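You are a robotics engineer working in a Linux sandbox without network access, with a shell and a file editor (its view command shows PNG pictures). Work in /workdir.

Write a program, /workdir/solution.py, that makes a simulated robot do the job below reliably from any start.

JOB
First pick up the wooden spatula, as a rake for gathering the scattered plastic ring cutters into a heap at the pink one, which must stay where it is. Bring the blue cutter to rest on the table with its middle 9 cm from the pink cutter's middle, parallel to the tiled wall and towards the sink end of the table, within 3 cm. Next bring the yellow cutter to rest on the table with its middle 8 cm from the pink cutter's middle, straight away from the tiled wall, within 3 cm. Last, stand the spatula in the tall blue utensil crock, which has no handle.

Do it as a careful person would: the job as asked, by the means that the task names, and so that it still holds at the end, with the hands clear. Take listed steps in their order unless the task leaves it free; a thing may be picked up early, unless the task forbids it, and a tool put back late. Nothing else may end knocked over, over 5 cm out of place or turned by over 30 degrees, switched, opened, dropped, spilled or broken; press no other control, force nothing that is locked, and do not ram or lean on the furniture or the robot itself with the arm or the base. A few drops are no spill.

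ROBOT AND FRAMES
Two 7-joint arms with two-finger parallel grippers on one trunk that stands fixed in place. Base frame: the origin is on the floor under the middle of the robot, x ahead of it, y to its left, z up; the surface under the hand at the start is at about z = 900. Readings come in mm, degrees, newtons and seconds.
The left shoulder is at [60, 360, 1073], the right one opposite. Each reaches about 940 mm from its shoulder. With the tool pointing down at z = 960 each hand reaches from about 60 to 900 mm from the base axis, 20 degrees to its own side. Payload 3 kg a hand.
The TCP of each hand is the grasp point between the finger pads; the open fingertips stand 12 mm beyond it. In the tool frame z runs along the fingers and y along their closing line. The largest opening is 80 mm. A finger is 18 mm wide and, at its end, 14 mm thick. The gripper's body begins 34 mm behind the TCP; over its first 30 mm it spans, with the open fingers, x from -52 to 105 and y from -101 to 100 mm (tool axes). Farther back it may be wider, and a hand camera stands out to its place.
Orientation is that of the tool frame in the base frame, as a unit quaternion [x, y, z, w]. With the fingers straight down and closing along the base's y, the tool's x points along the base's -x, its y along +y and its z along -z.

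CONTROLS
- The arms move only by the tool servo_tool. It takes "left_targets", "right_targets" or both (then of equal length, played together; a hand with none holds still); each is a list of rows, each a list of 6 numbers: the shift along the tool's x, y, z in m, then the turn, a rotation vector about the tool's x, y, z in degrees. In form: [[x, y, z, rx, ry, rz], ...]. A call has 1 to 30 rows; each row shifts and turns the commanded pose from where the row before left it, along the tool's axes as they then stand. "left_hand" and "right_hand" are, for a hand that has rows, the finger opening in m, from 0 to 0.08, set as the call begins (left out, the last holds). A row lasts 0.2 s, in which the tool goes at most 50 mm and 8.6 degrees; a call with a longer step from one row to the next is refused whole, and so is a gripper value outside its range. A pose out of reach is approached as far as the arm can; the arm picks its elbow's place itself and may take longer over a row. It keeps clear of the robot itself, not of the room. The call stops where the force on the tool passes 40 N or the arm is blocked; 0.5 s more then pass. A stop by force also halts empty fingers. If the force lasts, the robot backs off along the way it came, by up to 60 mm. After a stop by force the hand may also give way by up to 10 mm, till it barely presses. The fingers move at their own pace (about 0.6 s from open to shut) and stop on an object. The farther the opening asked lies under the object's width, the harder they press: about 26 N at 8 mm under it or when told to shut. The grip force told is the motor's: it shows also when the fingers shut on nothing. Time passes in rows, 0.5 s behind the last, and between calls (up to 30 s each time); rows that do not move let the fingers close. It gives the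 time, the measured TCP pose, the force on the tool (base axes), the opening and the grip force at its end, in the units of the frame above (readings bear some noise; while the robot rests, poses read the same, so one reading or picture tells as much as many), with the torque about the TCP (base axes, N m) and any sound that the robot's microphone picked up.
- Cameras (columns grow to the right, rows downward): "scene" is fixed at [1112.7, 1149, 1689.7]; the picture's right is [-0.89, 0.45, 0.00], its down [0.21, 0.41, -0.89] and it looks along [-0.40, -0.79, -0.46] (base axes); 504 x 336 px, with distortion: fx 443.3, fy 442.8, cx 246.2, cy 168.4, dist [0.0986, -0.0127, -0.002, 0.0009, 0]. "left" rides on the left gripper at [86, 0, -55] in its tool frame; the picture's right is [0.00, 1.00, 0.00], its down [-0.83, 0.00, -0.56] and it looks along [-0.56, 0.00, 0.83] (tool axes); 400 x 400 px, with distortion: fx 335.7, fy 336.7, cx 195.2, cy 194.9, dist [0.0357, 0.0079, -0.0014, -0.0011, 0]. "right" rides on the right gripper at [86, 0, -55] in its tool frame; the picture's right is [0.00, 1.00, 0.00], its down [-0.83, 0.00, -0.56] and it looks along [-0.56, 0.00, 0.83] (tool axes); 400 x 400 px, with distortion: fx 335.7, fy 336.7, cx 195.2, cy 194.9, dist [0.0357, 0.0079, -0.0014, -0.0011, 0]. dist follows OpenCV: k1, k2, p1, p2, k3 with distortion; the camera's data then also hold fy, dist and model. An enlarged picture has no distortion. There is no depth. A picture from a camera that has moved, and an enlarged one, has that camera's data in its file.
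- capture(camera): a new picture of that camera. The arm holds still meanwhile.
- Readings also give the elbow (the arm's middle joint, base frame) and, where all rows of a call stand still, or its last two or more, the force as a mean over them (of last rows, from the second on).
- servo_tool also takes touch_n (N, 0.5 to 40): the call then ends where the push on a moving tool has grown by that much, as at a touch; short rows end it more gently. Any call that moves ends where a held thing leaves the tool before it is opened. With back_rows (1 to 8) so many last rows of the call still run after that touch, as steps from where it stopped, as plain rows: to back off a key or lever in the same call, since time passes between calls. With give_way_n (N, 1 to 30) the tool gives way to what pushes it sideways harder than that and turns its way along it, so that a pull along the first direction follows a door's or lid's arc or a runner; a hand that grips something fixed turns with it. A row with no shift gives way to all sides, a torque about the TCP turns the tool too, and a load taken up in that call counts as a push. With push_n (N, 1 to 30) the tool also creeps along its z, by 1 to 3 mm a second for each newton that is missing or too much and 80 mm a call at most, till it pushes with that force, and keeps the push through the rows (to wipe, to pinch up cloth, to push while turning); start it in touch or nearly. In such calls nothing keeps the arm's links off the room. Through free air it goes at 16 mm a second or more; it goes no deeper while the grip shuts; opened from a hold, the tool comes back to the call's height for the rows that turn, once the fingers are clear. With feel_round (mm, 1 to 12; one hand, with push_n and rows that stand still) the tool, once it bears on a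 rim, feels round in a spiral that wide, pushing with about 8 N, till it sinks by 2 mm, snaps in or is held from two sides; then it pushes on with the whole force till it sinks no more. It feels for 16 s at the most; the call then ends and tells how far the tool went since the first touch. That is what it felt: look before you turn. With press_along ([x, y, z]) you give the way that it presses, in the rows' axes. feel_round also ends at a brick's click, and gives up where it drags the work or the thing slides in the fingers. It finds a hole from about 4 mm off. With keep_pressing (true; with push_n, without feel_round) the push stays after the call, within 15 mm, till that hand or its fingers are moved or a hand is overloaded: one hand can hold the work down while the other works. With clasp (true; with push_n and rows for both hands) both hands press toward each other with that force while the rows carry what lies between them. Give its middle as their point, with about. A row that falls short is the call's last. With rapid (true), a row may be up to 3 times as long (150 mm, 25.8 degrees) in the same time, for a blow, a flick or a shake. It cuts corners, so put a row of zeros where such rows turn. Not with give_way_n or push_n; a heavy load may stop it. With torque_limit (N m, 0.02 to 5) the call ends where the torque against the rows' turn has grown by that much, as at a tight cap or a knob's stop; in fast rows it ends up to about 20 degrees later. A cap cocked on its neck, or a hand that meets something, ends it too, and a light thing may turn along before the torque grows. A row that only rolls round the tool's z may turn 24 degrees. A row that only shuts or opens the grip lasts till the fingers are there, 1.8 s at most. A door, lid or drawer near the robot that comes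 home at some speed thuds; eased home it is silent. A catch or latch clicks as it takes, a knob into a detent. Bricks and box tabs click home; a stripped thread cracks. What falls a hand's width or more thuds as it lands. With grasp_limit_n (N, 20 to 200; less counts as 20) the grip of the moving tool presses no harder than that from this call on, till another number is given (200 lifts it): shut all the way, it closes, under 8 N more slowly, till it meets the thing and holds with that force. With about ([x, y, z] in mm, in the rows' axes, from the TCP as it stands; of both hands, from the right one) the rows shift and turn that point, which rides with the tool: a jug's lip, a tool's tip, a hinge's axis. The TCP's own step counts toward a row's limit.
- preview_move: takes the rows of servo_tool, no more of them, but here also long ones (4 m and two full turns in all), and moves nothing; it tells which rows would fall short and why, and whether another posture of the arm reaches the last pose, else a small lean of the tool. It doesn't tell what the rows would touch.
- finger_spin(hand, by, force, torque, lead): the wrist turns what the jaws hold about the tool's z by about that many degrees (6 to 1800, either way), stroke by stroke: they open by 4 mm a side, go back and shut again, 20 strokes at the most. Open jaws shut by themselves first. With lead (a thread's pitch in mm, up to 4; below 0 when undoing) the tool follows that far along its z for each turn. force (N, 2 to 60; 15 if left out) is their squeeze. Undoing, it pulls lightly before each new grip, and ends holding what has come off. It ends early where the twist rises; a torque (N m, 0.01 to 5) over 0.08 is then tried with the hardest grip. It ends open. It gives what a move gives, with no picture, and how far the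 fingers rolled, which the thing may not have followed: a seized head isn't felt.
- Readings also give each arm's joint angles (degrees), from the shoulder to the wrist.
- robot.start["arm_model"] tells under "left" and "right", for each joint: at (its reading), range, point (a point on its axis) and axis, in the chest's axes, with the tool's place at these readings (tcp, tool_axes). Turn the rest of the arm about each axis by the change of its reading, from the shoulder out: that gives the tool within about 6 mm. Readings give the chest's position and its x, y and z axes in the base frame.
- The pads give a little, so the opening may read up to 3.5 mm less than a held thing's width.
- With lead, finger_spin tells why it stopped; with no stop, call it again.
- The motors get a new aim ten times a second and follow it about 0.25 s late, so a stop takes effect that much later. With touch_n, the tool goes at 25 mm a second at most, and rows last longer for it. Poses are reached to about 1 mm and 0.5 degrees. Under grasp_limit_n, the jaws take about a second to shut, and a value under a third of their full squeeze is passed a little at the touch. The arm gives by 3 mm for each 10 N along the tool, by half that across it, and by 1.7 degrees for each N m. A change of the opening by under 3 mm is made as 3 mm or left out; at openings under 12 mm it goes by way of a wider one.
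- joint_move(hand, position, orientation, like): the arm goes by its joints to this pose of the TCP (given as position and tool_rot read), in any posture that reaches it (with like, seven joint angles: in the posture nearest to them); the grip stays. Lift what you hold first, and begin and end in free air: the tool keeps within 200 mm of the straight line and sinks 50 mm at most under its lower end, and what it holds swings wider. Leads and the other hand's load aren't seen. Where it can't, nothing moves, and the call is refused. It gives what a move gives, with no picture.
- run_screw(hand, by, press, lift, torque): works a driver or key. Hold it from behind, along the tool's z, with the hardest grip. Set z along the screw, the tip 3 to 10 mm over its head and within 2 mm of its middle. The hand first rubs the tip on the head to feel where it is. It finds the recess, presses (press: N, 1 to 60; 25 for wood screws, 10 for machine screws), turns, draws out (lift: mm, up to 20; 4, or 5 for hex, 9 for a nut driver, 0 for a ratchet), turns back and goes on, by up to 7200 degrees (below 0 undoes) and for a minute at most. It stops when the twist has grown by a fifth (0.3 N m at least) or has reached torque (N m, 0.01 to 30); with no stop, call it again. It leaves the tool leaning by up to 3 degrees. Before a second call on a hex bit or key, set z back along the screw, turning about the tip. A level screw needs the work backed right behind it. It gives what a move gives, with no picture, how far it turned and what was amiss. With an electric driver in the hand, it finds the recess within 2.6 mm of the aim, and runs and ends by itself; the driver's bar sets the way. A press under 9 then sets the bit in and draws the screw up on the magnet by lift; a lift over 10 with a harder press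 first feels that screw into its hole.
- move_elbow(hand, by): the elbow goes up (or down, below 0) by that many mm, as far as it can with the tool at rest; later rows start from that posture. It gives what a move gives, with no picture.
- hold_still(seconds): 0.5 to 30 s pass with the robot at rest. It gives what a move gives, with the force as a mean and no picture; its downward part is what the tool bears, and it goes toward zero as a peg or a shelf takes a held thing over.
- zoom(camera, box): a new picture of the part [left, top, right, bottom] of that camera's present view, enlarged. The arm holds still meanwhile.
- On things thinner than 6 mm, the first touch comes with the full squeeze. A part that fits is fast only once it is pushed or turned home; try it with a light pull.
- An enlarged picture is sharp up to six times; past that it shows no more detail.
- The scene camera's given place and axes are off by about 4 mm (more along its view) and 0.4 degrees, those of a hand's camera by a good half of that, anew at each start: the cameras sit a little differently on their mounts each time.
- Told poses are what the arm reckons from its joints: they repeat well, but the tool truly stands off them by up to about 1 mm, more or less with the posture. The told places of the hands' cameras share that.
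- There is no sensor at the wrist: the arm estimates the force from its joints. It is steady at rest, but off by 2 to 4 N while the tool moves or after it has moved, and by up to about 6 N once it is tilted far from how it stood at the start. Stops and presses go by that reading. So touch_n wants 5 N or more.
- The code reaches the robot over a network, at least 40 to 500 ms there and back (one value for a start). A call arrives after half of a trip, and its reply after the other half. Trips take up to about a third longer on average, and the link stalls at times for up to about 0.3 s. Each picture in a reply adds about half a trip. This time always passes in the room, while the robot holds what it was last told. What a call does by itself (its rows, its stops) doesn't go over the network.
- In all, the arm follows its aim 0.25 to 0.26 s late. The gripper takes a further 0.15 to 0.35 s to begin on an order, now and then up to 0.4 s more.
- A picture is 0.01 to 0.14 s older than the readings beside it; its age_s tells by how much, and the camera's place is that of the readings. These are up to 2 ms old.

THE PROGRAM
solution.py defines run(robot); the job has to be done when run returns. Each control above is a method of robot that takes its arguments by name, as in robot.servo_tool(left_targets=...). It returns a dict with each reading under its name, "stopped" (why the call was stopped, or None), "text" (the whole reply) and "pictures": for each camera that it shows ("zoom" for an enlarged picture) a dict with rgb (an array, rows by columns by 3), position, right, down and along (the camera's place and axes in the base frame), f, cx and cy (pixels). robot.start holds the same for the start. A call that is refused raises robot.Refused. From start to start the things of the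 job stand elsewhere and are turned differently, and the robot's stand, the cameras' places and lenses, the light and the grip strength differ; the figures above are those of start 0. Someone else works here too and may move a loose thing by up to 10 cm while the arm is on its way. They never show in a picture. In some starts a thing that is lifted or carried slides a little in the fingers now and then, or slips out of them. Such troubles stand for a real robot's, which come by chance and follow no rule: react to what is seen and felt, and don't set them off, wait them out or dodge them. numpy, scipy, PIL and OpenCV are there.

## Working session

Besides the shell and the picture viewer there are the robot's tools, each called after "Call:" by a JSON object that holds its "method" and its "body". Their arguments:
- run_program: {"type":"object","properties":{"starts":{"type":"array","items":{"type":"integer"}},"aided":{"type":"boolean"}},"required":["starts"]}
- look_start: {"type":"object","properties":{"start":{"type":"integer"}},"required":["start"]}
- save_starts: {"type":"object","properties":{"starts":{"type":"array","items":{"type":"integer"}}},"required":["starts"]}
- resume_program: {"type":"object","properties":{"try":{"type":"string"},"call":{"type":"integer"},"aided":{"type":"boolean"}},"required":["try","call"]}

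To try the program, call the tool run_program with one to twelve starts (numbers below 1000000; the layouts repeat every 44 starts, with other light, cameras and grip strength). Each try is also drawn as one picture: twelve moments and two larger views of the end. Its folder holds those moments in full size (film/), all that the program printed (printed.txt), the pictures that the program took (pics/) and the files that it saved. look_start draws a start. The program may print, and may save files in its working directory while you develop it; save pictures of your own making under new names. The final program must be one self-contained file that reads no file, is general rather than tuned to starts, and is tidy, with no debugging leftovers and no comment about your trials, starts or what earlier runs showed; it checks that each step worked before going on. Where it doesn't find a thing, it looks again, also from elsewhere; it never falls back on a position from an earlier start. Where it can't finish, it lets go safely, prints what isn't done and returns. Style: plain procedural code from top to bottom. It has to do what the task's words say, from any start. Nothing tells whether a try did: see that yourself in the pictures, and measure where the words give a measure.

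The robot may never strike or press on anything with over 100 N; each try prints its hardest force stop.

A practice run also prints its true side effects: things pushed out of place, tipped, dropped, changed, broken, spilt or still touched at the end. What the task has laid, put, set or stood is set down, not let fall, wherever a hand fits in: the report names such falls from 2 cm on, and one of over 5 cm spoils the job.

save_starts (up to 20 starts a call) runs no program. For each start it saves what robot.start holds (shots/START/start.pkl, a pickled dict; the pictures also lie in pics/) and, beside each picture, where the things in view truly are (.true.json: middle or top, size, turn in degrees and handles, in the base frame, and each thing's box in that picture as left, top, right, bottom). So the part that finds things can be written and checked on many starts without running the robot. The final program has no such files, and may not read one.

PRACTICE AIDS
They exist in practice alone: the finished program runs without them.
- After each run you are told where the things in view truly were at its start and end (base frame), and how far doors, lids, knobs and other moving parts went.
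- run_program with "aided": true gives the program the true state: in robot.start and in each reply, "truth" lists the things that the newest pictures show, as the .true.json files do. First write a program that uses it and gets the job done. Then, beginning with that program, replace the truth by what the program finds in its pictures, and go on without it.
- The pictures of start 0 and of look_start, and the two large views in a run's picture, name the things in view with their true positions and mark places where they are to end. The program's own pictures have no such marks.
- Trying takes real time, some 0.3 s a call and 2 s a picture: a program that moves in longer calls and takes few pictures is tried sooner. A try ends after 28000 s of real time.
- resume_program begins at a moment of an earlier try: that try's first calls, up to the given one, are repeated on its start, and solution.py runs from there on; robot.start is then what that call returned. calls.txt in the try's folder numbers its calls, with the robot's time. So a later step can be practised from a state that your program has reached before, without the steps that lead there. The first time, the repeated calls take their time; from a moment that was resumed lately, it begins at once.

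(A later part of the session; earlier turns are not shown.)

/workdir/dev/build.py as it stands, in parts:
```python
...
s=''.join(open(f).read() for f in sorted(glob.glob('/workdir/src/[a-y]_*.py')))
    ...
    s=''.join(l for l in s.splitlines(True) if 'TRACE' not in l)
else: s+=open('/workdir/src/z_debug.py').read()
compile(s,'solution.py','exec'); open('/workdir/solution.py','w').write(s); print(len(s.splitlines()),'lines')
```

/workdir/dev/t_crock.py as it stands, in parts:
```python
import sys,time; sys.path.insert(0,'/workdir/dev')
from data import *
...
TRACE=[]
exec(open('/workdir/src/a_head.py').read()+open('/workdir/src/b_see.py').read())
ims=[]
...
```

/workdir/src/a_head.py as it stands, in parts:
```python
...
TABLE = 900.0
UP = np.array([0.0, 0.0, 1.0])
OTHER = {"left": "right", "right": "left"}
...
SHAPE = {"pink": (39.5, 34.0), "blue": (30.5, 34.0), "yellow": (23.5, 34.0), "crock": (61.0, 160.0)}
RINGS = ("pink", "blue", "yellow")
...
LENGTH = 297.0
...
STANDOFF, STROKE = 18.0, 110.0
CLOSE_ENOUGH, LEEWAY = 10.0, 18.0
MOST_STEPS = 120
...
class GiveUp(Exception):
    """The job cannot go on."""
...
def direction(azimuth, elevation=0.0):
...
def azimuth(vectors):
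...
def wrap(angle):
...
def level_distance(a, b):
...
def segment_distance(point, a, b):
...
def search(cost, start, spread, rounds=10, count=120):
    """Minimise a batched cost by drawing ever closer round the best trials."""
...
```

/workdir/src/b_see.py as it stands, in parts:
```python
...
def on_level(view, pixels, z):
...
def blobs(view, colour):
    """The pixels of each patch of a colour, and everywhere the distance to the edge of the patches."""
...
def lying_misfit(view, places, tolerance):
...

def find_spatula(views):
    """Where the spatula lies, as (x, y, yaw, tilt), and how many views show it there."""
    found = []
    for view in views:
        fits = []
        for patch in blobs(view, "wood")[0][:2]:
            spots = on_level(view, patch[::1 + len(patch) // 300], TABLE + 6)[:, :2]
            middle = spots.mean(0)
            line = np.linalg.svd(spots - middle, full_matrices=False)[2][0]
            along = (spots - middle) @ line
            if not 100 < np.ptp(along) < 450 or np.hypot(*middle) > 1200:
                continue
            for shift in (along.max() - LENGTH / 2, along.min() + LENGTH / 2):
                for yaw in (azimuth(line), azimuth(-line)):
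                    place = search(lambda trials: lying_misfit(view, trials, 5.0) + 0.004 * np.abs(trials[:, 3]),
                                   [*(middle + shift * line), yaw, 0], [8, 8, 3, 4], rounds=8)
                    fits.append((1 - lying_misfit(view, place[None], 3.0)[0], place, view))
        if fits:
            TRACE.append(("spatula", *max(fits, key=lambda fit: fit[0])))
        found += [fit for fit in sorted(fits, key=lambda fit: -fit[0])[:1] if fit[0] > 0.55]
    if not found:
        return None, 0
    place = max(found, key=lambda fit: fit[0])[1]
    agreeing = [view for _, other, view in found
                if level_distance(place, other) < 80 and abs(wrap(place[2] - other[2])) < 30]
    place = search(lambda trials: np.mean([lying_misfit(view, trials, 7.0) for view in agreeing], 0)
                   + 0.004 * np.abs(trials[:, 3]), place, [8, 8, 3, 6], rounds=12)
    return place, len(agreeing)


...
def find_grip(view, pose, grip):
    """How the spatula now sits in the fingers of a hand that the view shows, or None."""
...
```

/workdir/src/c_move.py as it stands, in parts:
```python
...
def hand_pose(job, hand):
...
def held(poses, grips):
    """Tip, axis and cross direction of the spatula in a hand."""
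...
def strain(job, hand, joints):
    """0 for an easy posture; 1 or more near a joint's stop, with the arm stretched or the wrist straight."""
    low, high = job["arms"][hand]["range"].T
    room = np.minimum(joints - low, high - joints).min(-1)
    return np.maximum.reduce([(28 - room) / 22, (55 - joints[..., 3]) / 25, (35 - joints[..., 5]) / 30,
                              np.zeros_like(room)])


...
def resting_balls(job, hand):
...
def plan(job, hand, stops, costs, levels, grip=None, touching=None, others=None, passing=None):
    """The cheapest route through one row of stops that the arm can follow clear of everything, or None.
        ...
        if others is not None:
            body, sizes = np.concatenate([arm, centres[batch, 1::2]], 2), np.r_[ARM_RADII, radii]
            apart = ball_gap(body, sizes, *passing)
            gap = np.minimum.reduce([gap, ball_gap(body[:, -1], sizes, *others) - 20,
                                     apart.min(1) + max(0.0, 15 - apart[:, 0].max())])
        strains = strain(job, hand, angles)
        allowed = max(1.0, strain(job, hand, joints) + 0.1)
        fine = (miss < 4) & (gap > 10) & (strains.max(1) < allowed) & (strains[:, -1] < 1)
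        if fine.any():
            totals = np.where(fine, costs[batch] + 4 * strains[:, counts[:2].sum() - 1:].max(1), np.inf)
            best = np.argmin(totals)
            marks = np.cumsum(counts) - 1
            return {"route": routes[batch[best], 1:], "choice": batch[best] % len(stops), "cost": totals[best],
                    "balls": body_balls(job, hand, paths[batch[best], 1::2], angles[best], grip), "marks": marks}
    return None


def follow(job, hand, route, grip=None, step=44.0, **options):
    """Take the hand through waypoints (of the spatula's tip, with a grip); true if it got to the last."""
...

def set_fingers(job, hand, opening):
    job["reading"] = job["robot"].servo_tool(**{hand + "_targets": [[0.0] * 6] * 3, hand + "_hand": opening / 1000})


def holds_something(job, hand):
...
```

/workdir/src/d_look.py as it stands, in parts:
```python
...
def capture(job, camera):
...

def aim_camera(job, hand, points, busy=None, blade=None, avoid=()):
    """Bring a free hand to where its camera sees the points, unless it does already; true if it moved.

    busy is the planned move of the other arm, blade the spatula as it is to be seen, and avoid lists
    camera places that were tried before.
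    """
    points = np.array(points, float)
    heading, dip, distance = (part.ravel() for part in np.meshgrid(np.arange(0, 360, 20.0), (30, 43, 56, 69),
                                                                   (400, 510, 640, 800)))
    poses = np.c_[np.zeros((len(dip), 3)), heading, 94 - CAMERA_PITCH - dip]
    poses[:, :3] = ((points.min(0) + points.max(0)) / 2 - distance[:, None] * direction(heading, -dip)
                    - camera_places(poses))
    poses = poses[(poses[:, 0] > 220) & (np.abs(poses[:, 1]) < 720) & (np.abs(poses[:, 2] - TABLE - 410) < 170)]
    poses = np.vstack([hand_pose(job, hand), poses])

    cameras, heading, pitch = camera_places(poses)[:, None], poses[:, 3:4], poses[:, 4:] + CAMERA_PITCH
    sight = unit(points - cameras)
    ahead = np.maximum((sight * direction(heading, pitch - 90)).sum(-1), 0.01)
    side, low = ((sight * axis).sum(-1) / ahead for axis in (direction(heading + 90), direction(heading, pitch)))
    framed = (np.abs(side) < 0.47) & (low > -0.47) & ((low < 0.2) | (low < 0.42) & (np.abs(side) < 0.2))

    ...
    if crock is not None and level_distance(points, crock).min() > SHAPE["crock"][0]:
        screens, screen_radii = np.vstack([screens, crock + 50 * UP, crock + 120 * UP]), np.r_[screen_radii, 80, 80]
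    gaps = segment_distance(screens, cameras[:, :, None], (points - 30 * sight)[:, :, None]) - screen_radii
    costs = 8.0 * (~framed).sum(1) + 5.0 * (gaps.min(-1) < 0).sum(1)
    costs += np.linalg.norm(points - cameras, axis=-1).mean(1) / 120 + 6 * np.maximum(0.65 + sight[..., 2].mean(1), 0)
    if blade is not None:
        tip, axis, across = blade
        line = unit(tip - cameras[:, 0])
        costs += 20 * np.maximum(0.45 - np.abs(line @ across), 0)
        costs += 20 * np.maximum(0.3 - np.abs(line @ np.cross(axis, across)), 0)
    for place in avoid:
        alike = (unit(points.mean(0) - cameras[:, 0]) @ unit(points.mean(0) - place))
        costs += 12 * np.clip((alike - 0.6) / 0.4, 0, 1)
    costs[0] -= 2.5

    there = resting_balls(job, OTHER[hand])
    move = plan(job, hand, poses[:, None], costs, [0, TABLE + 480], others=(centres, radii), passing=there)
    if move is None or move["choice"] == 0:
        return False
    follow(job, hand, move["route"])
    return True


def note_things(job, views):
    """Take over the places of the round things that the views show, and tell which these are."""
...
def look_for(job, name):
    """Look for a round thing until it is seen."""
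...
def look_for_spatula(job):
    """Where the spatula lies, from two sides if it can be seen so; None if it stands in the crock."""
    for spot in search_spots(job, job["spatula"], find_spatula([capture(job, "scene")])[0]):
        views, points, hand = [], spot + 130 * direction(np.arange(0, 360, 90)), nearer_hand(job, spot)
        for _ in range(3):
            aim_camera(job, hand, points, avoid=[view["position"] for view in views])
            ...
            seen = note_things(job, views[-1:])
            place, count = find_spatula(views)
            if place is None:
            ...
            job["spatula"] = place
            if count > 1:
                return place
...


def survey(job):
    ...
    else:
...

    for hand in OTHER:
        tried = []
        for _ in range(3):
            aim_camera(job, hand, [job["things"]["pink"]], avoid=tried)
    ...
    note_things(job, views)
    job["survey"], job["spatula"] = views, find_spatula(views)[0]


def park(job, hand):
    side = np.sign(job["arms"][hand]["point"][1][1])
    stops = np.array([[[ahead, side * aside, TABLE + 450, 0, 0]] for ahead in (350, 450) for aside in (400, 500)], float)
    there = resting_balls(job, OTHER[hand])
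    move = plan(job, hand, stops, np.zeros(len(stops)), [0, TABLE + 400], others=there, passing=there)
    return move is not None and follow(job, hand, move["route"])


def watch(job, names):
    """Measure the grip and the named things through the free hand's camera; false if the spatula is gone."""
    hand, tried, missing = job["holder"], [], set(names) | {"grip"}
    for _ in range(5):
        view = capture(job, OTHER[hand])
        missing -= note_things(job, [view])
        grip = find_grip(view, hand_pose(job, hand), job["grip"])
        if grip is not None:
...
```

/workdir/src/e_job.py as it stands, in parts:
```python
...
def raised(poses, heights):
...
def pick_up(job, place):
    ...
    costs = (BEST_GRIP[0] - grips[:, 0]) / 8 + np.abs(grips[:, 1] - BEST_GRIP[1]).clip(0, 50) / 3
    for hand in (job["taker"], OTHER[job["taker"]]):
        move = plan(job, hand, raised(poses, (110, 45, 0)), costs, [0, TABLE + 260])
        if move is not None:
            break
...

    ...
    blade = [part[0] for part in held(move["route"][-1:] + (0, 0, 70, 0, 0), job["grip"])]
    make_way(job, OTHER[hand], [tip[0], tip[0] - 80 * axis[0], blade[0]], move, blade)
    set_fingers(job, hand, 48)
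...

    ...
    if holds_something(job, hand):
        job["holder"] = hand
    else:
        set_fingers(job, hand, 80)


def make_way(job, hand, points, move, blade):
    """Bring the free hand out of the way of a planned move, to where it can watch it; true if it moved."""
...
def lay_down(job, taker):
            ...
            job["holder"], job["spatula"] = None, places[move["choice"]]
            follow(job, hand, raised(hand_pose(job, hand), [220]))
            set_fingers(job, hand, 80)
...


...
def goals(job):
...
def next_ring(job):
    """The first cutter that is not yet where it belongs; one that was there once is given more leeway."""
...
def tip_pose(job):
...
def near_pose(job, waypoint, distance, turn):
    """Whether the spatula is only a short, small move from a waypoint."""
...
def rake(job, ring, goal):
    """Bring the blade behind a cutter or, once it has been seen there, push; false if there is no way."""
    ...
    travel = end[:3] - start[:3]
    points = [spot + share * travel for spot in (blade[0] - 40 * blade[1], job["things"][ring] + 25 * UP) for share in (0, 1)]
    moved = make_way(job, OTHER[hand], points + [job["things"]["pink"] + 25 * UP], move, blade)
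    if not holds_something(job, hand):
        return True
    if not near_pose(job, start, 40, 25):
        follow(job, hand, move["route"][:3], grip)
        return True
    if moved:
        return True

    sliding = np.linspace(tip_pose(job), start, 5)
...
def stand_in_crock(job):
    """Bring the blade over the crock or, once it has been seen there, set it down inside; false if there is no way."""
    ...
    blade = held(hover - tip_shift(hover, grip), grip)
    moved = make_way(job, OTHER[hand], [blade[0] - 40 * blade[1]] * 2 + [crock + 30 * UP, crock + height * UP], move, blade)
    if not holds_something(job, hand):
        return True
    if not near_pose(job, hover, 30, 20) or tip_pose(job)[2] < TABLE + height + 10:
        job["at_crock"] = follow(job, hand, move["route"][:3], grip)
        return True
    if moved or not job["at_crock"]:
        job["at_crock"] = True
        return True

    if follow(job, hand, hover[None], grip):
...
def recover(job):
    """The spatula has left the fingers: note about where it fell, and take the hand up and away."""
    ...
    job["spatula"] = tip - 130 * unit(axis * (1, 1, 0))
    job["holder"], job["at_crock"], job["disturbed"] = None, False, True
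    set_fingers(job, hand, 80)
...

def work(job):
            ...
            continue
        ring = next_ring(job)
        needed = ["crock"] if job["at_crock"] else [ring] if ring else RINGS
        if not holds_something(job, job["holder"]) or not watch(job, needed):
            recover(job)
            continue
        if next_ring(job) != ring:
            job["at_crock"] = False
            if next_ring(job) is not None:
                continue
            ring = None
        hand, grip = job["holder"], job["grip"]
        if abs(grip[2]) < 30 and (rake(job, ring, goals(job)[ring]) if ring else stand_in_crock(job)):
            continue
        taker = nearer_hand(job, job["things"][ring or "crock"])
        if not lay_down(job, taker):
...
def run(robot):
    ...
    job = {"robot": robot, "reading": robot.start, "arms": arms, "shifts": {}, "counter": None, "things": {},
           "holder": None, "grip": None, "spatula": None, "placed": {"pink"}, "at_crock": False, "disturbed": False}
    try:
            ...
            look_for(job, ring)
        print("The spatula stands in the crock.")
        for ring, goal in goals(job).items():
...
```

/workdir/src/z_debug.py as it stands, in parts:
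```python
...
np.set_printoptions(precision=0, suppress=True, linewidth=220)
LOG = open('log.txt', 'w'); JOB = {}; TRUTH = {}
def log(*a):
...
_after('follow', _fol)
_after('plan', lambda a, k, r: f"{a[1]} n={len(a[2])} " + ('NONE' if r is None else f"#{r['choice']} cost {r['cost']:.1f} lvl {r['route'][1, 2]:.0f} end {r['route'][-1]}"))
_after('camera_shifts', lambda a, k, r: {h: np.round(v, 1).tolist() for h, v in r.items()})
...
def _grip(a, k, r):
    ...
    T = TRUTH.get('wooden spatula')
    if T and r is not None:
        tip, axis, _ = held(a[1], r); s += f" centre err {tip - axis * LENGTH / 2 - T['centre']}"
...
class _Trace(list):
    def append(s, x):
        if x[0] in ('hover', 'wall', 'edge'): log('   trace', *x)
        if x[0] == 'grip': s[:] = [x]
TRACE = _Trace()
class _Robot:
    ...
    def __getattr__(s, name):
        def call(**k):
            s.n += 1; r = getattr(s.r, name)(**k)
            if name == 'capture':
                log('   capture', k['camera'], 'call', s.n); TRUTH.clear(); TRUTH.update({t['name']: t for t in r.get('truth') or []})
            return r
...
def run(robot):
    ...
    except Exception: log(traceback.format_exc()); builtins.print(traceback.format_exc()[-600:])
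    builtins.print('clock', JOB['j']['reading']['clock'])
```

```bash
cd /workdir; cat > dev/ed.py <<'EOF'
def sub(f,old,new):
    p='/workdir/src/'+f; s=open(p).read(); assert s.count(old)==1,(f,s.count(old),old[:60]); open(p,'w').write(s.replace(old,new))
def func(f,name,new):
    import re
    p='/workdir/src/'+f; s=open(p).read(); m=re.search(r'^def '+name+r'\(.*?(?=^def |^# -----|\Z)',s,re.S|re.M); assert m,name
    open(p,'w').write(s[:m.start()]+(new.strip('\n')+'\n\n\n' if new.strip() else '')+s[m.end():])
EOF
python3 - <<'EOF'
import sys; sys.path.insert(0,'/workdir/dev')
from ed import *
sub('a_head.py','CLOSE_ENOUGH, LEEWAY = 10.0, 18.0','CLOSE_ENOUGH, LEEWAY = 13.0, 19.0')
sub('c_move.py','''"marks": marks}''','''"marks": marks,
                    "q": angles[best, marks]}''')
sub('c_move.py','''        if fine.any():''','''        TRACE.append(("why", len(order), len(batch), (miss < 4).sum(), (gap > 10).sum(), (strains.max(1) < allowed).sum(), fine.sum()))
        if fine.any():''')
sub('c_move.py','(35 - joints[..., 5]) / 30','(35 - joints[..., 5]) / 50')
sub('c_move.py','''def set_fingers(''','''def raise_elbow(job, hand):
    """Undo the sideways drift that an elbow gathers over many moves."""
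    if abs(job["reading"][hand + "_joint angles"][2]) > 28 and job["elbows"].get(hand) != job["reading"][hand + "_elbow"]:
        job["reading"] = job["robot"].move_elbow(hand=hand, by=400)
        job["elbows"][hand] = job["reading"][hand + "_elbow"]


def set_fingers(''')
func('b_see.py','find_spatula','''
def find_spatula(views, things):
    """Where the spatula lies, as (x, y, yaw, tilt), and whether the views are enough to be sure of its tilt."""
    def fit(views, start, tolerance, tilt_spread):
        return search(lambda trials: np.mean([lying_misfit(view, trials, tolerance) for view in views], 0)
                      + 0.004 * np.abs(trials[:, 3]), start, [8, 8, 3, tilt_spread], rounds=9)

    found = []
    for view in views:
        fits = []
        for patch in blobs(view, "wood")[0][:2]:
            spots = on_level(view, patch[::1 + len(patch) // 300], TABLE + 6)[:, :2]
            middle = spots.mean(0)
            line = np.linalg.svd(spots - middle, full_matrices=False)[2][0]
            along = (spots - middle) @ line
            if not 100 < np.ptp(along) < 450 or np.hypot(*middle) > 1200:
                continue
            for shift in (along.max() - LENGTH / 2, along.min() + LENGTH / 2):
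                for yaw in (azimuth(line), azimuth(-line)):
                    place = fit([view], [*(middle + shift * line), yaw, 0], 5.0, 4)
                    fits.append((1 - lying_misfit(view, place[None], 3.0)[0], place, view))
        found += [best for best in sorted(fits, key=lambda entry: -entry[0])[:1] if best[0] > 0.58]
    if not found:
        return None, False
    place = max(found, key=lambda entry: entry[0])[1]
    agreeing = [view for _, other, view in found
                if level_distance(place, other) < 80 and abs(wrap(place[2] - other[2])) < 30]
    ends = place[:2] + np.outer((-LENGTH / 2, LENGTH / 2), direction(place[2])[:2])
    if any(segment_distance(foot[:2], *ends) < SHAPE[name][0] + 35 for name, foot in things.items()):
        return fit(agreeing, place, 6.0, 6), len(agreeing) > 1
    return fit(agreeing, place * (1, 1, 1, 0), 6.0, 0), True
''')
sub('d_look.py','find_spatula([capture(job, "scene")])[0]','find_spatula([capture(job, "scene")], {})[0]')
sub('d_look.py','place, count = find_spatula(views)','place, sure = find_spatula(views, job["things"])')
sub('d_look.py','if count > 1:','if sure:')
sub('d_look.py','find_spatula(views)[0]','find_spatula(views, job["things"])[0]')
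sub('d_look.py','(400, 510, 640, 800)','(450, 550, 670, 820)')
sub('d_look.py','np.abs(poses[:, 2] - TABLE - 410) < 170','np.abs(poses[:, 2] - TABLE - 420) < 160')
sub('d_look.py','''        costs += 20 * np.maximum(0.45 - np.abs(line @ across), 0)
        costs += 20 * np.maximum(0.3 - np.abs(line @ np.cross(axis, across)), 0)
''','''        face = np.cross(axis, across)
        facing = line @ face
        costs += 25 * np.maximum(0.42 - np.abs(line @ across), 0) + 30 * np.maximum(0.45 - np.abs(facing), 0)
        costs += 8 * np.maximum(np.sign(facing) * face[2], 0)
''')
sub('d_look.py','''    costs[0] -= 2.5
''','''    shoulder = job["arms"][hand]["point"][1]
    costs += np.maximum(np.abs(wrap(poses[:, 3] - azimuth(poses[:, :3] - shoulder))) - 70, 0) / 30
    costs += np.maximum(-np.sign(shoulder[1]) * poses[:, 1], 0) / 80
    costs[0] -= 1.5
''')
sub('d_look.py','''    follow(job, hand, move["route"])
    return True
''','''    follow(job, hand, move["route"])
    raise_elbow(job, hand)
    return True
''')
func('d_look.py','park','''
def park(job, hand):
    """Take a free hand up and to its own side, and give the arm its plain posture again."""
    side = np.sign(job["arms"][hand]["point"][1][1])
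    stops = np.array([[[ahead, side * aside, TABLE + 450, 0, 0]] for ahead in (380, 480) for aside in (380, 480)], float)
    there = resting_balls(job, OTHER[hand])
    move = plan(job, hand, stops, np.zeros(len(stops)), [0, TABLE + 400], others=there, passing=there)
    if move is None or not follow(job, hand, move["route"]):
        return False
    if abs(job["reading"][hand + "_joint angles"][2]) > 15:
        job["reading"] = job["robot"].joint_move(hand=hand, position=job["reading"][hand + "_position"],
                                                 orientation=job["reading"][hand + "_tool_rot"],
                                                 like=[0, -25, 0, 100, 0, 100, 0])
    return True
''')
func('d_look.py','watch','''
def watch(job):
    """Measure the grip and the things that are due through the free hand's camera; false if the spatula is gone."""
    hand, tried, missing = job["holder"], [], job["due"] | {"grip"}
    for _ in range(5):
        view = capture(job, OTHER[hand])
        missing -= note_things(job, [view])
        grip = find_grip(view, hand_pose(job, hand), job["grip"])
        if grip is not None:
            job["grip"] = grip
            missing.discard("grip")
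        if not missing:
            return True
        blade = held(hand_pose(job, hand), job["grip"])
        points = spatula_points(blade) if "grip" in missing else []
        points += [job["things"][name] + SHAPE[name][1] / 2 * UP for name in missing - {"grip"}]
        tried.append(view["position"])
        if not aim_camera(job, OTHER[hand], points, blade=blade if "grip" in missing else None, avoid=tried):
            job["reading"] = job["robot"].hold_still(seconds=0.5)
        if not holds_something(job, hand):
            return False
    for name in missing - {"grip"}:
        look_for(job, name)
    if "grip" in missing:
        raise GiveUp("the spatula is not to be seen in the hand")
    return True
''')
sub('d_look.py','''def aim_camera(''','''def spatula_points(blade):
    """The parts of a held spatula that a camera has to see."""
    tip, axis, _ = blade
    return [tip - 15 * axis, tip - 60 * axis, tip - 150 * axis]


def aim_camera(''')
sub('e_job.py','[tip[0], tip[0] - 80 * axis[0], blade[0]]','[tip[0], tip[0] - 100 * axis[0], *spatula_points(blade)]')
sub('e_job.py','''    for hand in (job["taker"], OTHER[job["taker"]]):
''','''    for hand in (job["taker"], OTHER[job["taker"]]):
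        raise_elbow(job, hand)
''')
sub('e_job.py','''        job["holder"] = hand
''','''        job["holder"], job["due"] = hand, set()
''')
sub('e_job.py','raised(hand_pose(job, hand), [220])','raised(hand_pose(job, hand), [120])')
sub('e_job.py','''    points = [spot + share * travel for spot in (blade[0] - 40 * blade[1], job["things"][ring] + 25 * UP) for share in (0, 1)]
    moved = make_way(job, OTHER[hand], points + [job["things"]["pink"] + 25 * UP], move, blade)
    if not holds_something(job, hand):
        return True
    if not near_pose(job, start, 40, 25):
        follow(job, hand, move["route"][:3], grip)
        return True
    if moved:
        return True
''','''    points = [spot + share * travel for spot in (*spatula_points(blade), job["things"][ring] + 25 * UP) for share in (0, 1)]
    moved = make_way(job, OTHER[hand], points, move, blade)
    seen, job["due"] = ring in job["due"], {ring}
    if not holds_something(job, hand):
        return True
    if not near_pose(job, start, 40, 25):
        follow(job, hand, move["route"][:3], grip)
        return True
    if moved or not seen:
        return True
''')
sub('e_job.py','''    moved = make_way(job, OTHER[hand], [blade[0] - 40 * blade[1]] * 2 + [crock + 30 * UP, crock + height * UP], move, blade)
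''','''    moved = make_way(job, OTHER[hand], spatula_points(blade) + [crock + 30 * UP, crock + height * UP], move, blade)
    seen, job["due"] = "crock" in job["due"], {"crock"}
''')
sub('e_job.py','''        job["at_crock"] = follow(job, hand, move["route"][:3], grip)
        return True
    if moved or not job["at_crock"]:
        job["at_crock"] = True
        return True
''','''        follow(job, hand, move["route"][:3], grip)
        return True
    if moved or not seen:
        return True
''')
sub('e_job.py','''job["holder"], job["at_crock"], job["disturbed"] = None, False, True''','''job["holder"], job["disturbed"] = None, True''')
sub('e_job.py','''        ring = next_ring(job)
        needed = ["crock"] if job["at_crock"] else [ring] if ring else RINGS
        if not holds_something(job, job["holder"]) or not watch(job, needed):
            recover(job)
            continue
        if next_ring(job) != ring:
            job["at_crock"] = False
            if next_ring(job) is not None:
                continue
            ring = None
        hand, grip = job["holder"], job["grip"]
        if abs(grip[2]) < 30 and (rake(job, ring, goals(job)[ring]) if ring else stand_in_crock(job)):
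            continue
''','''        if not holds_something(job, job["holder"]) or not watch(job):
            recover(job)
            continue
        ring = next_ring(job)
        if ring is None and job["due"] not in (set(RINGS), {"crock"}):
            job["due"] = set(RINGS)
            continue
        if tip_pose(job)[2] > TABLE + 30:
            raise_elbow(job, job["holder"])
        if abs(job["grip"][2]) < 35 and (rake(job, ring, goals(job)[ring]) if ring else stand_in_crock(job)):
            continue
''')
sub('e_job.py','"at_crock": False,','"due": set(), "elbows": {},')
sub('e_job.py','''        print("The spatula stands''','''        for hand in OTHER:
            park(job, hand)
        print("The spatula stands''')
sub('z_debug.py','''end {r['route'][-1]}"))''','''end {r['route'][-1]} q {r['q'][2]}") + f" why {[[int(v) for v in x] for x in WHY[:3]]}{WHY.clear() or ''}")''')
sub('z_debug.py','''        if x[0] == 'grip': s[:] = [x]''','''        if x[0] == 'grip': s[:] = [x]
        if x[0] == 'why': WHY.append(x[1:])''')
sub('z_debug.py','JOB = {};','JOB = {}; WHY = []; GRIPS = []; LAST = {};')
sub('z_debug.py','''    if T and r is not None:''','''    GRIPS.append(dict(LAST, lens=a[0]['lens'].copy(), pose=a[1], prior=a[2], fit=t[1:], truth=T, things=dict(JOB['j']['things']), clock=JOB['j']['reading']['clock']))
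    if T and r is not None:''')
sub('z_debug.py','''                log('   capture',''','''                p = r['pictures'][k['camera']]; LAST.update(camera=k['camera'], pic={**p, 'rgb': cv2.imencode('.png', p['rgb'])[1]})
                log('   capture',''')
sub('z_debug.py','''            if name == 'capture':''','''            if name in ('move_elbow', 'joint_move'): log('  ', name, k['hand'], np.array(r[k['hand'] + '_joint angles']), r['clock'], r['stopped'])
            if name == 'capture':''')
sub('z_debug.py','''    builtins.print('clock',''','''    pickle.dump(GRIPS, open('grips.pkl', 'wb'))
    builtins.print('clock',''')
EOF
cat > dev/sum.py <<'EOF'
import sys,glob,re,numpy as np
for d in sorted(glob.glob(f'/workdir/runs/{sys.argv[1]}_start*'),key=lambda s:int(s.split('start')[1])):
    L=open(d+'/log.txt').read(); lines=L.splitlines()
    c=lambda s:L.count(s)
    errs=[np.abs(np.array(m.split(),float)).max() for m in re.findall(r'centre err \[(.*?)\]',L)]
    carry=0;t0=None
    for l in lines:
        try: t=float(l[:6])
        except: continue
        if 'find_grip' in l and t0 is None: t0=t
        if t0 is not None and ('== recover' in l or '== look_for_spatula' in l or '== let_go' in l): carry+=t-t0; t0=None
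    print(d.split('/')[-1],'t',lines[-1][:6],f'carry {carry:.0f}','picks',c('== pick_up'),'lay',c('== lay_down'),'drop',c('left the tool'),'rec',c('== recover'),'rake',c('== rake'),'crock',c('== stand_in'),'gripNONE',len(re.findall('find_grip.*NONE',L)),'planNONE',len(re.findall(' plan .*NONE',L)),'FAIL',len([l for l in lines if 'FAIL' in l and 'touch' not in l and 'left the tool' not in l]),'err',np.percentile(errs,[50,100]).round() if errs else '', 'TB' if 'Traceback' in L else '')
EOF
python3 dev/build.py
```

```text
1249 lines
```

Call:
{"method": "run_program", "body": {"starts": [0,2,3,4,6,15], "aided": true}}

```text
start 0: the program ran to its end; ended at 1038 s after 685 calls; force stops 0; side effects: none; picture: runs/013_start0/film.png
truly, at the start (base frame, mm): wooden spatula middle [528.0, 63.0, 906.0], turned -155.0 degrees; round dough cutter middle [322.0, -50.0, 917.0], turned 57.0 degrees; table right end top [834.0, -283.0, 900.0], turned -135.0 degrees; small dough cutter middle [436.0, -267.0, 917.0], turned -50.0 degrees; table front strip top [986.0, 499.0, 900.0], turned -135.0 degrees; utensil crock middle [767.0, 376.0, 980.0], turned -50.0 degrees; mug middle [796.0, -350.0, 947.0], turned 165.0 degrees; sponge middle [704.0, -449.0, 916.0]; large dough cutter middle [593.0, -107.0, 917.0], turned -135.0 degrees; kettle lid middle [919.0, -517.0, 1115.0], turned to -0.0 degrees (shut 0.0, open 82.0); kettle switch middle [830.0, -451.0, 938.0], turned to 0.0 degrees (shut 0.0, open 14.0)
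truly, at the end (base frame, mm): wooden spatula middle [696.0, 172.0, 906.0], turned 30.0 degrees; round dough cutter middle [523.0, -164.0, 917.0], turned 58.0 degrees; table right end top [834.0, -283.0, 900.0], turned -135.0 degrees; small dough cutter middle [535.0, -47.0, 917.0], turned -49.0 degrees; table front strip top [986.0, 499.0, 900.0], turned -135.0 degrees; utensil crock middle [767.0, 376.0, 980.0], turned -50.0 degrees; large dough cutter middle [593.0, -107.0, 917.0], turned -135.0 degrees; mug middle [796.0, -350.0, 947.0], turned 165.0 degrees
truly, parts that move: kettle lid turns from 0 (shut) to 82 (open) degrees: -0 at the start, -0 to -0 on the way, -0 at the end; kettle switch turns from 0 (shut) to 14 (open) degrees: 0 at the start, 0 to 0 on the way, 0 at the end; pan cupboard door turns from 0 (shut) to 108 (open) degrees: 0 at the start, 0 to 0 on the way, 0 at the end
Not finished: too many steps were needed.
clock 1038.2

start 2: the program ran to its end; ended at 308 s after 185 calls; force stops 0; side effects: none; picture: runs/013_start2/film.png
truly, at the start (base frame, mm): wooden spatula middle [655.0, 245.0, 906.0], turned -135.0 degrees; round dough cutter middle [528.0, -52.0, 917.0], turned -36.0 degrees; table right end top [870.0, -247.0, 900.0], turned -135.0 degrees; small dough cutter middle [571.0, -214.0, 917.0], turned 131.0 degrees; table front strip top [1022.0, 534.0, 900.0], turned -135.0 degrees; utensil crock middle [773.0, 169.0, 980.0], turned -37.0 degrees
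truly, at the end (base frame, mm): wooden spatula middle [803.0, 183.0, 1036.0], turned -156.0 degrees; round dough cutter middle [638.0, -58.0, 917.0], turned -29.0 degrees; table right end top [870.0, -247.0, 900.0], turned -135.0 degrees; small dough cutter middle [645.0, 59.0, 917.0], turned 112.0 degrees; table front strip top [1022.0, 534.0, 900.0], turned -135.0 degrees; utensil crock middle [773.0, 169.0, 980.0], turned -37.0 degrees
truly, parts that move: kettle switch turns from 0 (shut) to 14 (open) degrees: 0 at the start, 0 to 0 on the way, 0 at the end; kettle lid turns from 0 (shut) to 82 (open) degrees: -0 at the start, -0 to -0 on the way, -0 at the end; right table cupboard door turns from 0 (shut) to 108 (open) degrees: 0 at the start, 0 to 0 on the way, 0 at the end; pan cupboard door turns from 0 (shut) to 108 (open) degrees: 0 at the start, 0 to 0 on the way, 0 at the end
The spatula stands in the crock.
The pink cutter is 3 mm from its place.
The blue cutter is 2 mm from its place.
The yellow cutter is 3 mm from its place.
clock 308.1

start 3: the program ran to its end; ended at 996 s after 666 calls; force stops 2, the hardest at 40 N; side effects: none; picture: runs/013_start3/film.png
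truly, at the start (base frame, mm): wooden spatula middle [626.0, 185.0, 906.0], turned 84.0 degrees; round dough cutter middle [443.0, -40.0, 917.0], turned -146.0 degrees; table right end top [834.0, -283.0, 900.0], turned -135.0 degrees; small dough cutter middle [618.0, -287.0, 917.0], turned -131.0 degrees; table front strip top [986.0, 499.0, 900.0], turned -135.0 degrees; utensil crock middle [955.0, 566.0, 980.0], turned -29.0 degrees
truly, at the end (base frame, mm): wooden spatula middle [611.0, -108.0, 906.0], turned 0.0 degrees; round dough cutter middle [674.0, -15.0, 917.0], turned -153.0 degrees; table right end top [834.0, -283.0, 900.0], turned -135.0 degrees; small dough cutter middle [681.0, 99.0, 917.0], turned -148.0 degrees; table front strip top [986.0, 499.0, 900.0], turned -135.0 degrees; utensil crock middle [955.0, 566.0, 980.0], turned -29.0 degrees; large dough cutter middle [744.0, 48.0, 917.0], turned -135.0 degrees; sponge middle [704.0, -449.0, 916.0]; mug middle [795.0, -350.0, 947.0], turned 165.0 degrees
truly, parts that move: pan cupboard door turns from 0 (shut) to 108 (open) degrees: 0 at the start, 0 to 0 on the way, 0 at the end; kettle switch turns from 0 (shut) to 14 (open) degrees: 0 at the start, 0 to 0 on the way, 0 at the end; kettle lid turns from 0 (shut) to 82 (open) degrees: -0 at the start, -0 to -0 on the way, -0 at the end
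Not finished: too many steps were needed.
clock 996.2

start 4: the program ran to its end; ended at 187 s after 109 calls; force stops 1, the hardest at 52 N; side effects: none; picture: runs/013_start4/film.png
truly, at the start (base frame, mm): wooden spatula middle [746.0, 105.0, 906.0], turned -24.0 degrees; round dough cutter middle [542.0, -6.0, 917.0], turned -160.0 degrees; table right end top [834.0, -283.0, 900.0], turned -135.0 degrees; small dough cutter middle [566.0, -305.0, 917.0], turned -114.0 degrees; table front strip top [986.0, 499.0, 900.0], turned -135.0 degrees; utensil crock middle [969.0, 391.0, 980.0], turned 38.0 degrees
truly, at the end (base frame, mm): wooden spatula middle [1100.0, 323.0, 917.0], turned -166.0 degrees; round dough cutter middle [603.0, -78.0, 917.0], turned -165.0 degrees; table right end top [834.0, -283.0, 900.0], turned -135.0 degrees; small dough cutter middle [612.0, 44.0, 917.0], turned -107.0 degrees; utensil crock middle [969.0, 391.0, 980.0], turned 38.0 degrees; large dough cutter middle [670.0, -18.0, 917.0], turned -135.0 degrees; mug middle [795.0, -350.0, 947.0], turned 165.0 degrees
truly, parts that move: kettle switch turns from 0 (shut) to 14 (open) degrees: 0 at the start, 0 to 0 on the way, 0 at the end; kettle lid turns from 0 (shut) to 82 (open) degrees: -0 at the start, -0 to -0 on the way, -0 at the end
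Not finished: neither hand can get at the spatula.
clock 186.6

start 6: the program ran to its end; ended at 270 s after 151 calls; force stops 0; side effects: none; picture: runs/013_start6/film.png
truly, at the start (base frame, mm): wooden spatula middle [620.0, 62.0, 906.0], turned 126.0 degrees; round dough cutter middle [415.0, -93.0, 917.0], turned 41.0 degrees; table right end top [834.0, -283.0, 900.0], turned -135.0 degrees; small dough cutter middle [564.0, -378.0, 917.0], turned 56.0 degrees; table front strip top [986.0, 499.0, 900.0], turned -135.0 degrees; utensil crock middle [829.0, 243.0, 980.0], turned 137.0 degrees
truly, at the end (base frame, mm): wooden spatula middle [793.0, 219.0, 1046.0], turned 31.0 degrees; round dough cutter middle [515.0, -163.0, 917.0], turned 50.0 degrees; table right end top [834.0, -283.0, 900.0], turned -135.0 degrees; small dough cutter middle [517.0, -45.0, 917.0], turned 58.0 degrees; table front strip top [986.0, 499.0, 900.0], turned -135.0 degrees; utensil crock middle [829.0, 243.0, 980.0], turned 137.0 degrees
truly, parts that move: kettle lid turns from 0 (shut) to 82 (open) degrees: -0 at the start, -0 to -0 on the way, -0 at the end; kettle switch turns from 0 (shut) to 14 (open) degrees: 0 at the start, 0 to 0 on the way, 0 at the end; pan cupboard door turns from 0 (shut) to 108 (open) degrees: 0 at the start, 0 to 0 on the way, 0 at the end
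The spatula stands in the crock.
The pink cutter is 0 mm from its place.
The blue cutter is 3 mm from its place.
The yellow cutter is 9 mm from its place.
clock 269.7

start 15: the program ran to its end; ended at 874 s after 702 calls; force stops 0; side effects: none; picture: runs/013_start15/film.png
truly, at the start (base frame, mm): wooden spatula middle [663.0, 218.0, 906.0], turned 136.0 degrees; round dough cutter middle [495.0, 79.0, 917.0], turned -151.0 degrees; table right end top [834.0, -283.0, 900.0], turned -135.0 degrees; small dough cutter middle [488.0, -191.0, 917.0], turned 114.0 degrees; utensil crock middle [902.0, 506.0, 980.0], turned -29.0 degrees
truly, at the end (base frame, mm): wooden spatula middle [522.0, -18.0, 906.0], turned 30.0 degrees; round dough cutter middle [699.0, -54.0, 917.0], turned -143.0 degrees; table right end top [834.0, -283.0, 900.0], turned -135.0 degrees; small dough cutter middle [706.0, 77.0, 917.0], turned 140.0 degrees; utensil crock middle [902.0, 506.0, 980.0], turned -29.0 degrees; large dough cutter middle [764.0, 9.0, 917.0], turned -135.0 degrees; sponge middle [704.0, -449.0, 916.0]; mug middle [795.0, -350.0, 947.0], turned 165.0 degrees
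truly, parts that move: kettle lid turns from 0 (shut) to 82 (open) degrees: -0 at the start, -0 to -0 on the way, -0 at the end; pan cupboard door turns from 0 (shut) to 108 (open) degrees: 0 at the start, 0 to 0 on the way, 0 at the end
Not finished: too many steps were needed.
clock 873.6
```

```bash
cd /workdir; python3 dev/sum.py 013
```

```text
013_start0 t 1038.2 carry 570 picks 27 lay 21 drop 6 rec 0 rake 51 crock 21 gripNONE 20 planNONE 21 FAIL 2 err [ 2. 40.] 
013_start2 t  308.1 carry 120 picks 6 lay 2 drop 3 rec 1 rake 15 crock 4 gripNONE 0 planNONE 2 FAIL 1 err [3. 9.] 
013_start3 t  996.2 carry 454 picks 34 lay 31 drop 2 rec 0 rake 26 crock 30 gripNONE 0 planNONE 31 FAIL 0 err [ 3. 11.] 
013_start4 t  186.6 carry 103 picks 2 lay 1 drop 0 rec 1 rake 18 crock 2 gripNONE 0 planNONE 3 FAIL 1 err [  3. 149.] 
013_start6 t  266.9 carry 157 picks 2 lay 1 drop 0 rec 0 rake 24 crock 2 gripNONE 1 planNONE 1 FAIL 1 err [2. 4.] 
013_start15 t  873.6 carry 407 picks 34 lay 34 drop 0 rec 0 rake 18 crock 34 gripNONE 0 planNONE 34 FAIL 0 err [ 4. 29.] 
```

```bash
cd /workdir; for s in 0 3 15; do echo start $s; grep -A1 "== stand_in" runs/013_start$s/log.txt | grep plan | head -3 | cut -c1-200; grep -B4 "== stand_in" runs/013_start$s/log.txt | grep "find_grip" | head -3 | cut -c1-120; done; echo start 4; awk '/== stand_in/{f=1} f' runs/013_start4/log.txt | grep -v "capture" | cut -c1-230 | head -40; echo; grep "FAIL" runs/013_start3/log.txt | grep -v "F \[.\{1,3\} .\{1,3\} .\{1,3\}\] w.*touch" | cut -c1-220 | head
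```

```text
start 0
 316.9    plan 0.31s left n=144 NONE why [[144, 50, 0, 32, 0, 0], [144, 50, 0, 21, 0, 0], [144, 44, 0, 8, 0, 0]]
 352.5    plan 0.28s left n=144 NONE why [[144, 50, 0, 39, 12, 0], [144, 50, 0, 41, 8, 0], [144, 44, 0, 39, 8, 0]]
 382.4    plan 0.29s left n=144 NONE why [[144, 50, 0, 39, 11, 0], [144, 50, 0, 44, 10, 0], [144, 44, 0, 39, 7, 0]]
 316.9    find_grip 0.02s ok [239.  40.  -4.] blade 0.93 all 0.82 centre err [1. 2. 1.]
 316.9    find_grip 0.02s ok [239.  40.  -3.] blade 0.93 all 0.82 centre err [1. 1. 1.]
 352.5    find_grip 0.02s NONE [78. 42. 17.] blade 0.00 all 0.00
start 3
 212.7    plan 0.29s right n=144 NONE why [[144, 50, 0, 44, 2, 0], [144, 50, 0, 47, 5, 0], [144, 44, 0, 39, 19, 0]]
 244.8    plan 0.43s left n=144 NONE why [[281, 50, 0, 49, 16, 0], [281, 50, 0, 49, 10, 0], [281, 50, 0, 49, 12, 0]]
 270.2    plan 0.44s left n=144 NONE why [[281, 50, 0, 50, 17, 0], [281, 50, 0, 50, 14, 0], [281, 50, 0, 49, 12, 0]]
 212.7    find_grip 0.02s ok [243.  37.  -3.] blade 0.94 all 0.71 centre err [3. 2. 0.]
 212.7    find_grip 0.02s ok [243.  37.  -3.] blade 0.94 all 0.71 centre err [4. 2. 0.]
 244.8    find_grip 0.02s ok [240.  50.  -0.] blade 0.98 all 0.83 centre err [ 1. -1.  2.]
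start 15
 130.7    plan 0.12s left n=144 NONE why []
 158.6    plan 0.47s left n=144 NONE why [[288, 50, 0, 50, 13, 0], [288, 50, 0, 50, 6, 0], [288, 50, 0, 45, 7, 0]]
 187.6    plan 0.46s left n=144 NONE why [[288, 50, 0, 49, 11, 0], [288, 50, 0, 50, 10, 0], [288, 50, 0, 45, 6, 0]]
 130.7    find_grip 0.02s ok [238.  75.  -8.] blade 0.87 all 0.83 centre err [-1.  1.  1.]
 130.7    find_grip 0.02s ok [237.  75.  -8.] blade 0.84 all 0.82 centre err [-1.  1.  2.]
 158.6    find_grip 0.02s ok [239.  50.  -7.] blade 0.95 all 0.56 centre err [-1. -0.  3.]
start 4
 156.8 == stand_in_crock 
 156.8    plan 0.32s left n=144 #96 cost 13.2 lvl 1105 end [994. 392. 902.   0.  70.] q [  1.  32.  -4.  68.  14.  11. -13.] why [[136, 50, 0, 49, 28, 0], [136, 50, 2, 46, 17, 1]]
 156.8    plan 0.30s right n=121 #0 cost 43.0 lvl 1206 end [ 520. -266. 1206.   80.   30.] q [ 22. -23. -18. 126.  24.  69. -83.] why [[188, 50, 1, 9, 28, 0], [188, 50, 1, 9, 23, 0], [188, 50, 1, 2, 16, 1]]
 164.3    follow 0.01s left ok to [ 975.  392. 1090.    0.   70.] at [ 911.  392. 1324.   -0.   70.] q [  2.  31.  -5.  69.  16.  11. -14.] F [ 1. -2. -2.] w 11.2   
 164.3    note_things 0.07s blue[601. -76.] crock[975. 394.] pink[671. -13.] yellow[610.  43.]
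 164.3    find_grip 0.03s ok [89. 57. 20.] blade 0.67 all 0.33 centre err [-34.   0. 149.]
 164.3 == stand_in_crock 
 164.3    plan 0.11s left n=144 NONE why []
 164.3 == lay_down left
 164.3    plan 0.14s left n=73 #12 cost 2.1 lvl 961 end [628. 128. 901.  60. -33.] q [ 21.  30. -18.  94.  39.  78.  48.] why [[135, 50, 16, 37, 23, 16]]
 164.3    plan 0.17s right n=223 #61 cost 10.8 lvl 1179 end [ 664.   32. 1179.   80.   17.] q [ 34.  24.  -5.  74.  16.  72. -54.] why [[390, 50, 27, 42, 34, 24]]
 168.5    follow 0.00s right ok to [ 664.   32. 1179.   80.   17.] at [ 664.   31. 1180.   80.   17.] q [ 33.  24.  -4.  73.  16.  73. -54.] F [ 0. -2.  0.] w 80.1   
 170.6    follow 0.00s left FAIL to [628. 128. 931.  60. -33.] at [ 866.  326. 1280.   18.   46.] q [ 26.  29. -30.  68.  -5.  44.  25.] F [ 2. -0. -2.] w 0.0  stopped in row 7 (left hand): the force on the tool passed its limit a
 170.6 == recover 
 173.3    follow 0.00s left ok to [ 866.  326. 1311.   18.   46.] at [ 865.  325. 1311.   18.   45.] q [ 24.  30. -28.  62.  -2.  49.  23.] F [ 1. -2. -0.] w 79.4   
 173.3 == look_for pink
 173.3    plan 0.16s right n=226 #127 cost 4.8 lvl 1241 end [ 590. -153. 1241.   60.    4.] q [ 31.  -0. -11.  95.   3.  83. -40.] why [[329, 50, 28, 46, 29, 27]]
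 175.5    follow 0.00s right ok to [ 590. -153. 1241.   60.    4.] at [ 590. -154. 1241.   60.    4.] q [ 30.  -0.  -9.  95.   3.  82. -40.] F [-0. -1. -0.] w 80.1   
 175.5    note_things 0.06s blue[601. -76.] pink[668. -14.] yellow[611.  47.]
 175.5 == look_for blue
 175.5    plan 0.15s right n=221 #0 cost 1.9 lvl 1241 end [ 590. -154. 1241.   60.    4.] q [ 30.  -1.  -9.  95.   3.  82. -40.] why [[321, 50, 50, 50, 50, 50]]
 175.5    note_things 0.06s blue[601. -76.] pink[668. -14.] yellow[611.  47.]
 175.5 == look_for yellow
 175.5    plan 0.14s left n=223 #217 cost 5.8 lvl 1269 end [ 546.  101. 1269.  -40.   -9.] q [ 38.   7. -10.  79.  -1. 103. -12.] why [[364, 50, 36, 45, 33, 30]]
 180.8    follow 0.00s left ok to [ 546.  101. 1269.  -40.   -9.] at [ 547.  102. 1268.  -40.   -9.] q [ 36.   7.  -8.  80.  -1. 103. -12.] F [-3. -1.  0.] w 79.4   
 180.8    note_things 0.06s blue[604. -77.] pink[671. -17.] yellow[614.  44.]
 180.8 == look_for_spatula 
 180.8    find_spatula 0.11s 1 views (array([617.,  94.,  55.,   0.]), True)
 180.8    plan 0.14s left n=217 #43 cost 10.6 lvl 1179 end [ 748.  364. 1179.   -0.   17.] q [ 20.  14. -23.  91.   7.  60.  -4.] why [[339, 50, 12, 47, 23, 12]]
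 184.0    follow 0.00s left ok to [ 748.  364. 1179.   -0.   17.] at [ 747.  364. 1182.    0.   17.] q [ 22.  14. -25.  91.   7.  60.  -4.] F [-1. -1.  0.] w 79.4   
 184.0    note_things 0.03s crock[970. 392.]
 184.0    find_spatula 0.06s 1 views (array([ 939.,  310., -182.,   36.]), False)
 184.0    plan 0.21s left n=191 #9 cost 10.3 lvl 1214 end [ 718.  125. 1214.   40.   30.] q [ 46.  19. -25.  80. -20.  69.  69.] why [[294, 50, 0, 48, 13, 0], [294, 50, 3, 50, 13, 2]]
 186.6    follow 0.00s left ok to [ 718.  125. 1214.   40.   30.] at [ 718.  126. 1213.   40.   30.] q [ 45.  19. -23.  81. -21.  69.  70.] F [ 2. -1. -0.] w 79.4   
 186.6    note_things 0.03s crock[972. 392.]
 186.6    find_spatula 0.11s 2 views (array([1096.,  325., -164.,    0.]), True)
 186.6 == pick_up [1096.  325. -164.    0.]
 186.6    plan 0.07s left n=30 NONE why [[48, 48, 0, 48, 27, 0]]
 186.6    plan 0.06s right n=30 NONE why [[48, 48, 0, 40, 29, 0]]
 186.6 == let_go 

 630.1    follow 0.00s left FAIL to [ 519. -105.  991. -180.  -40.] at [ 518. -105.  991. -180.  -40.] q [ 30.  17.  20. 116. -66.  38. -81.] F [-1. -1.  2.] w 0.0  stopped in row 4 (left hand): the held thing left the t
 809.7    follow 0.00s left FAIL to [ 520. -108.  991. -178.  -40.] at [ 520. -108.  974. -178.  -40.] q [ 31.  19.  20. 115. -67.  39. -78.] F [-1. -3.  1.] w 0.0  stopped in row 4 (left hand): the held thing left the t
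```

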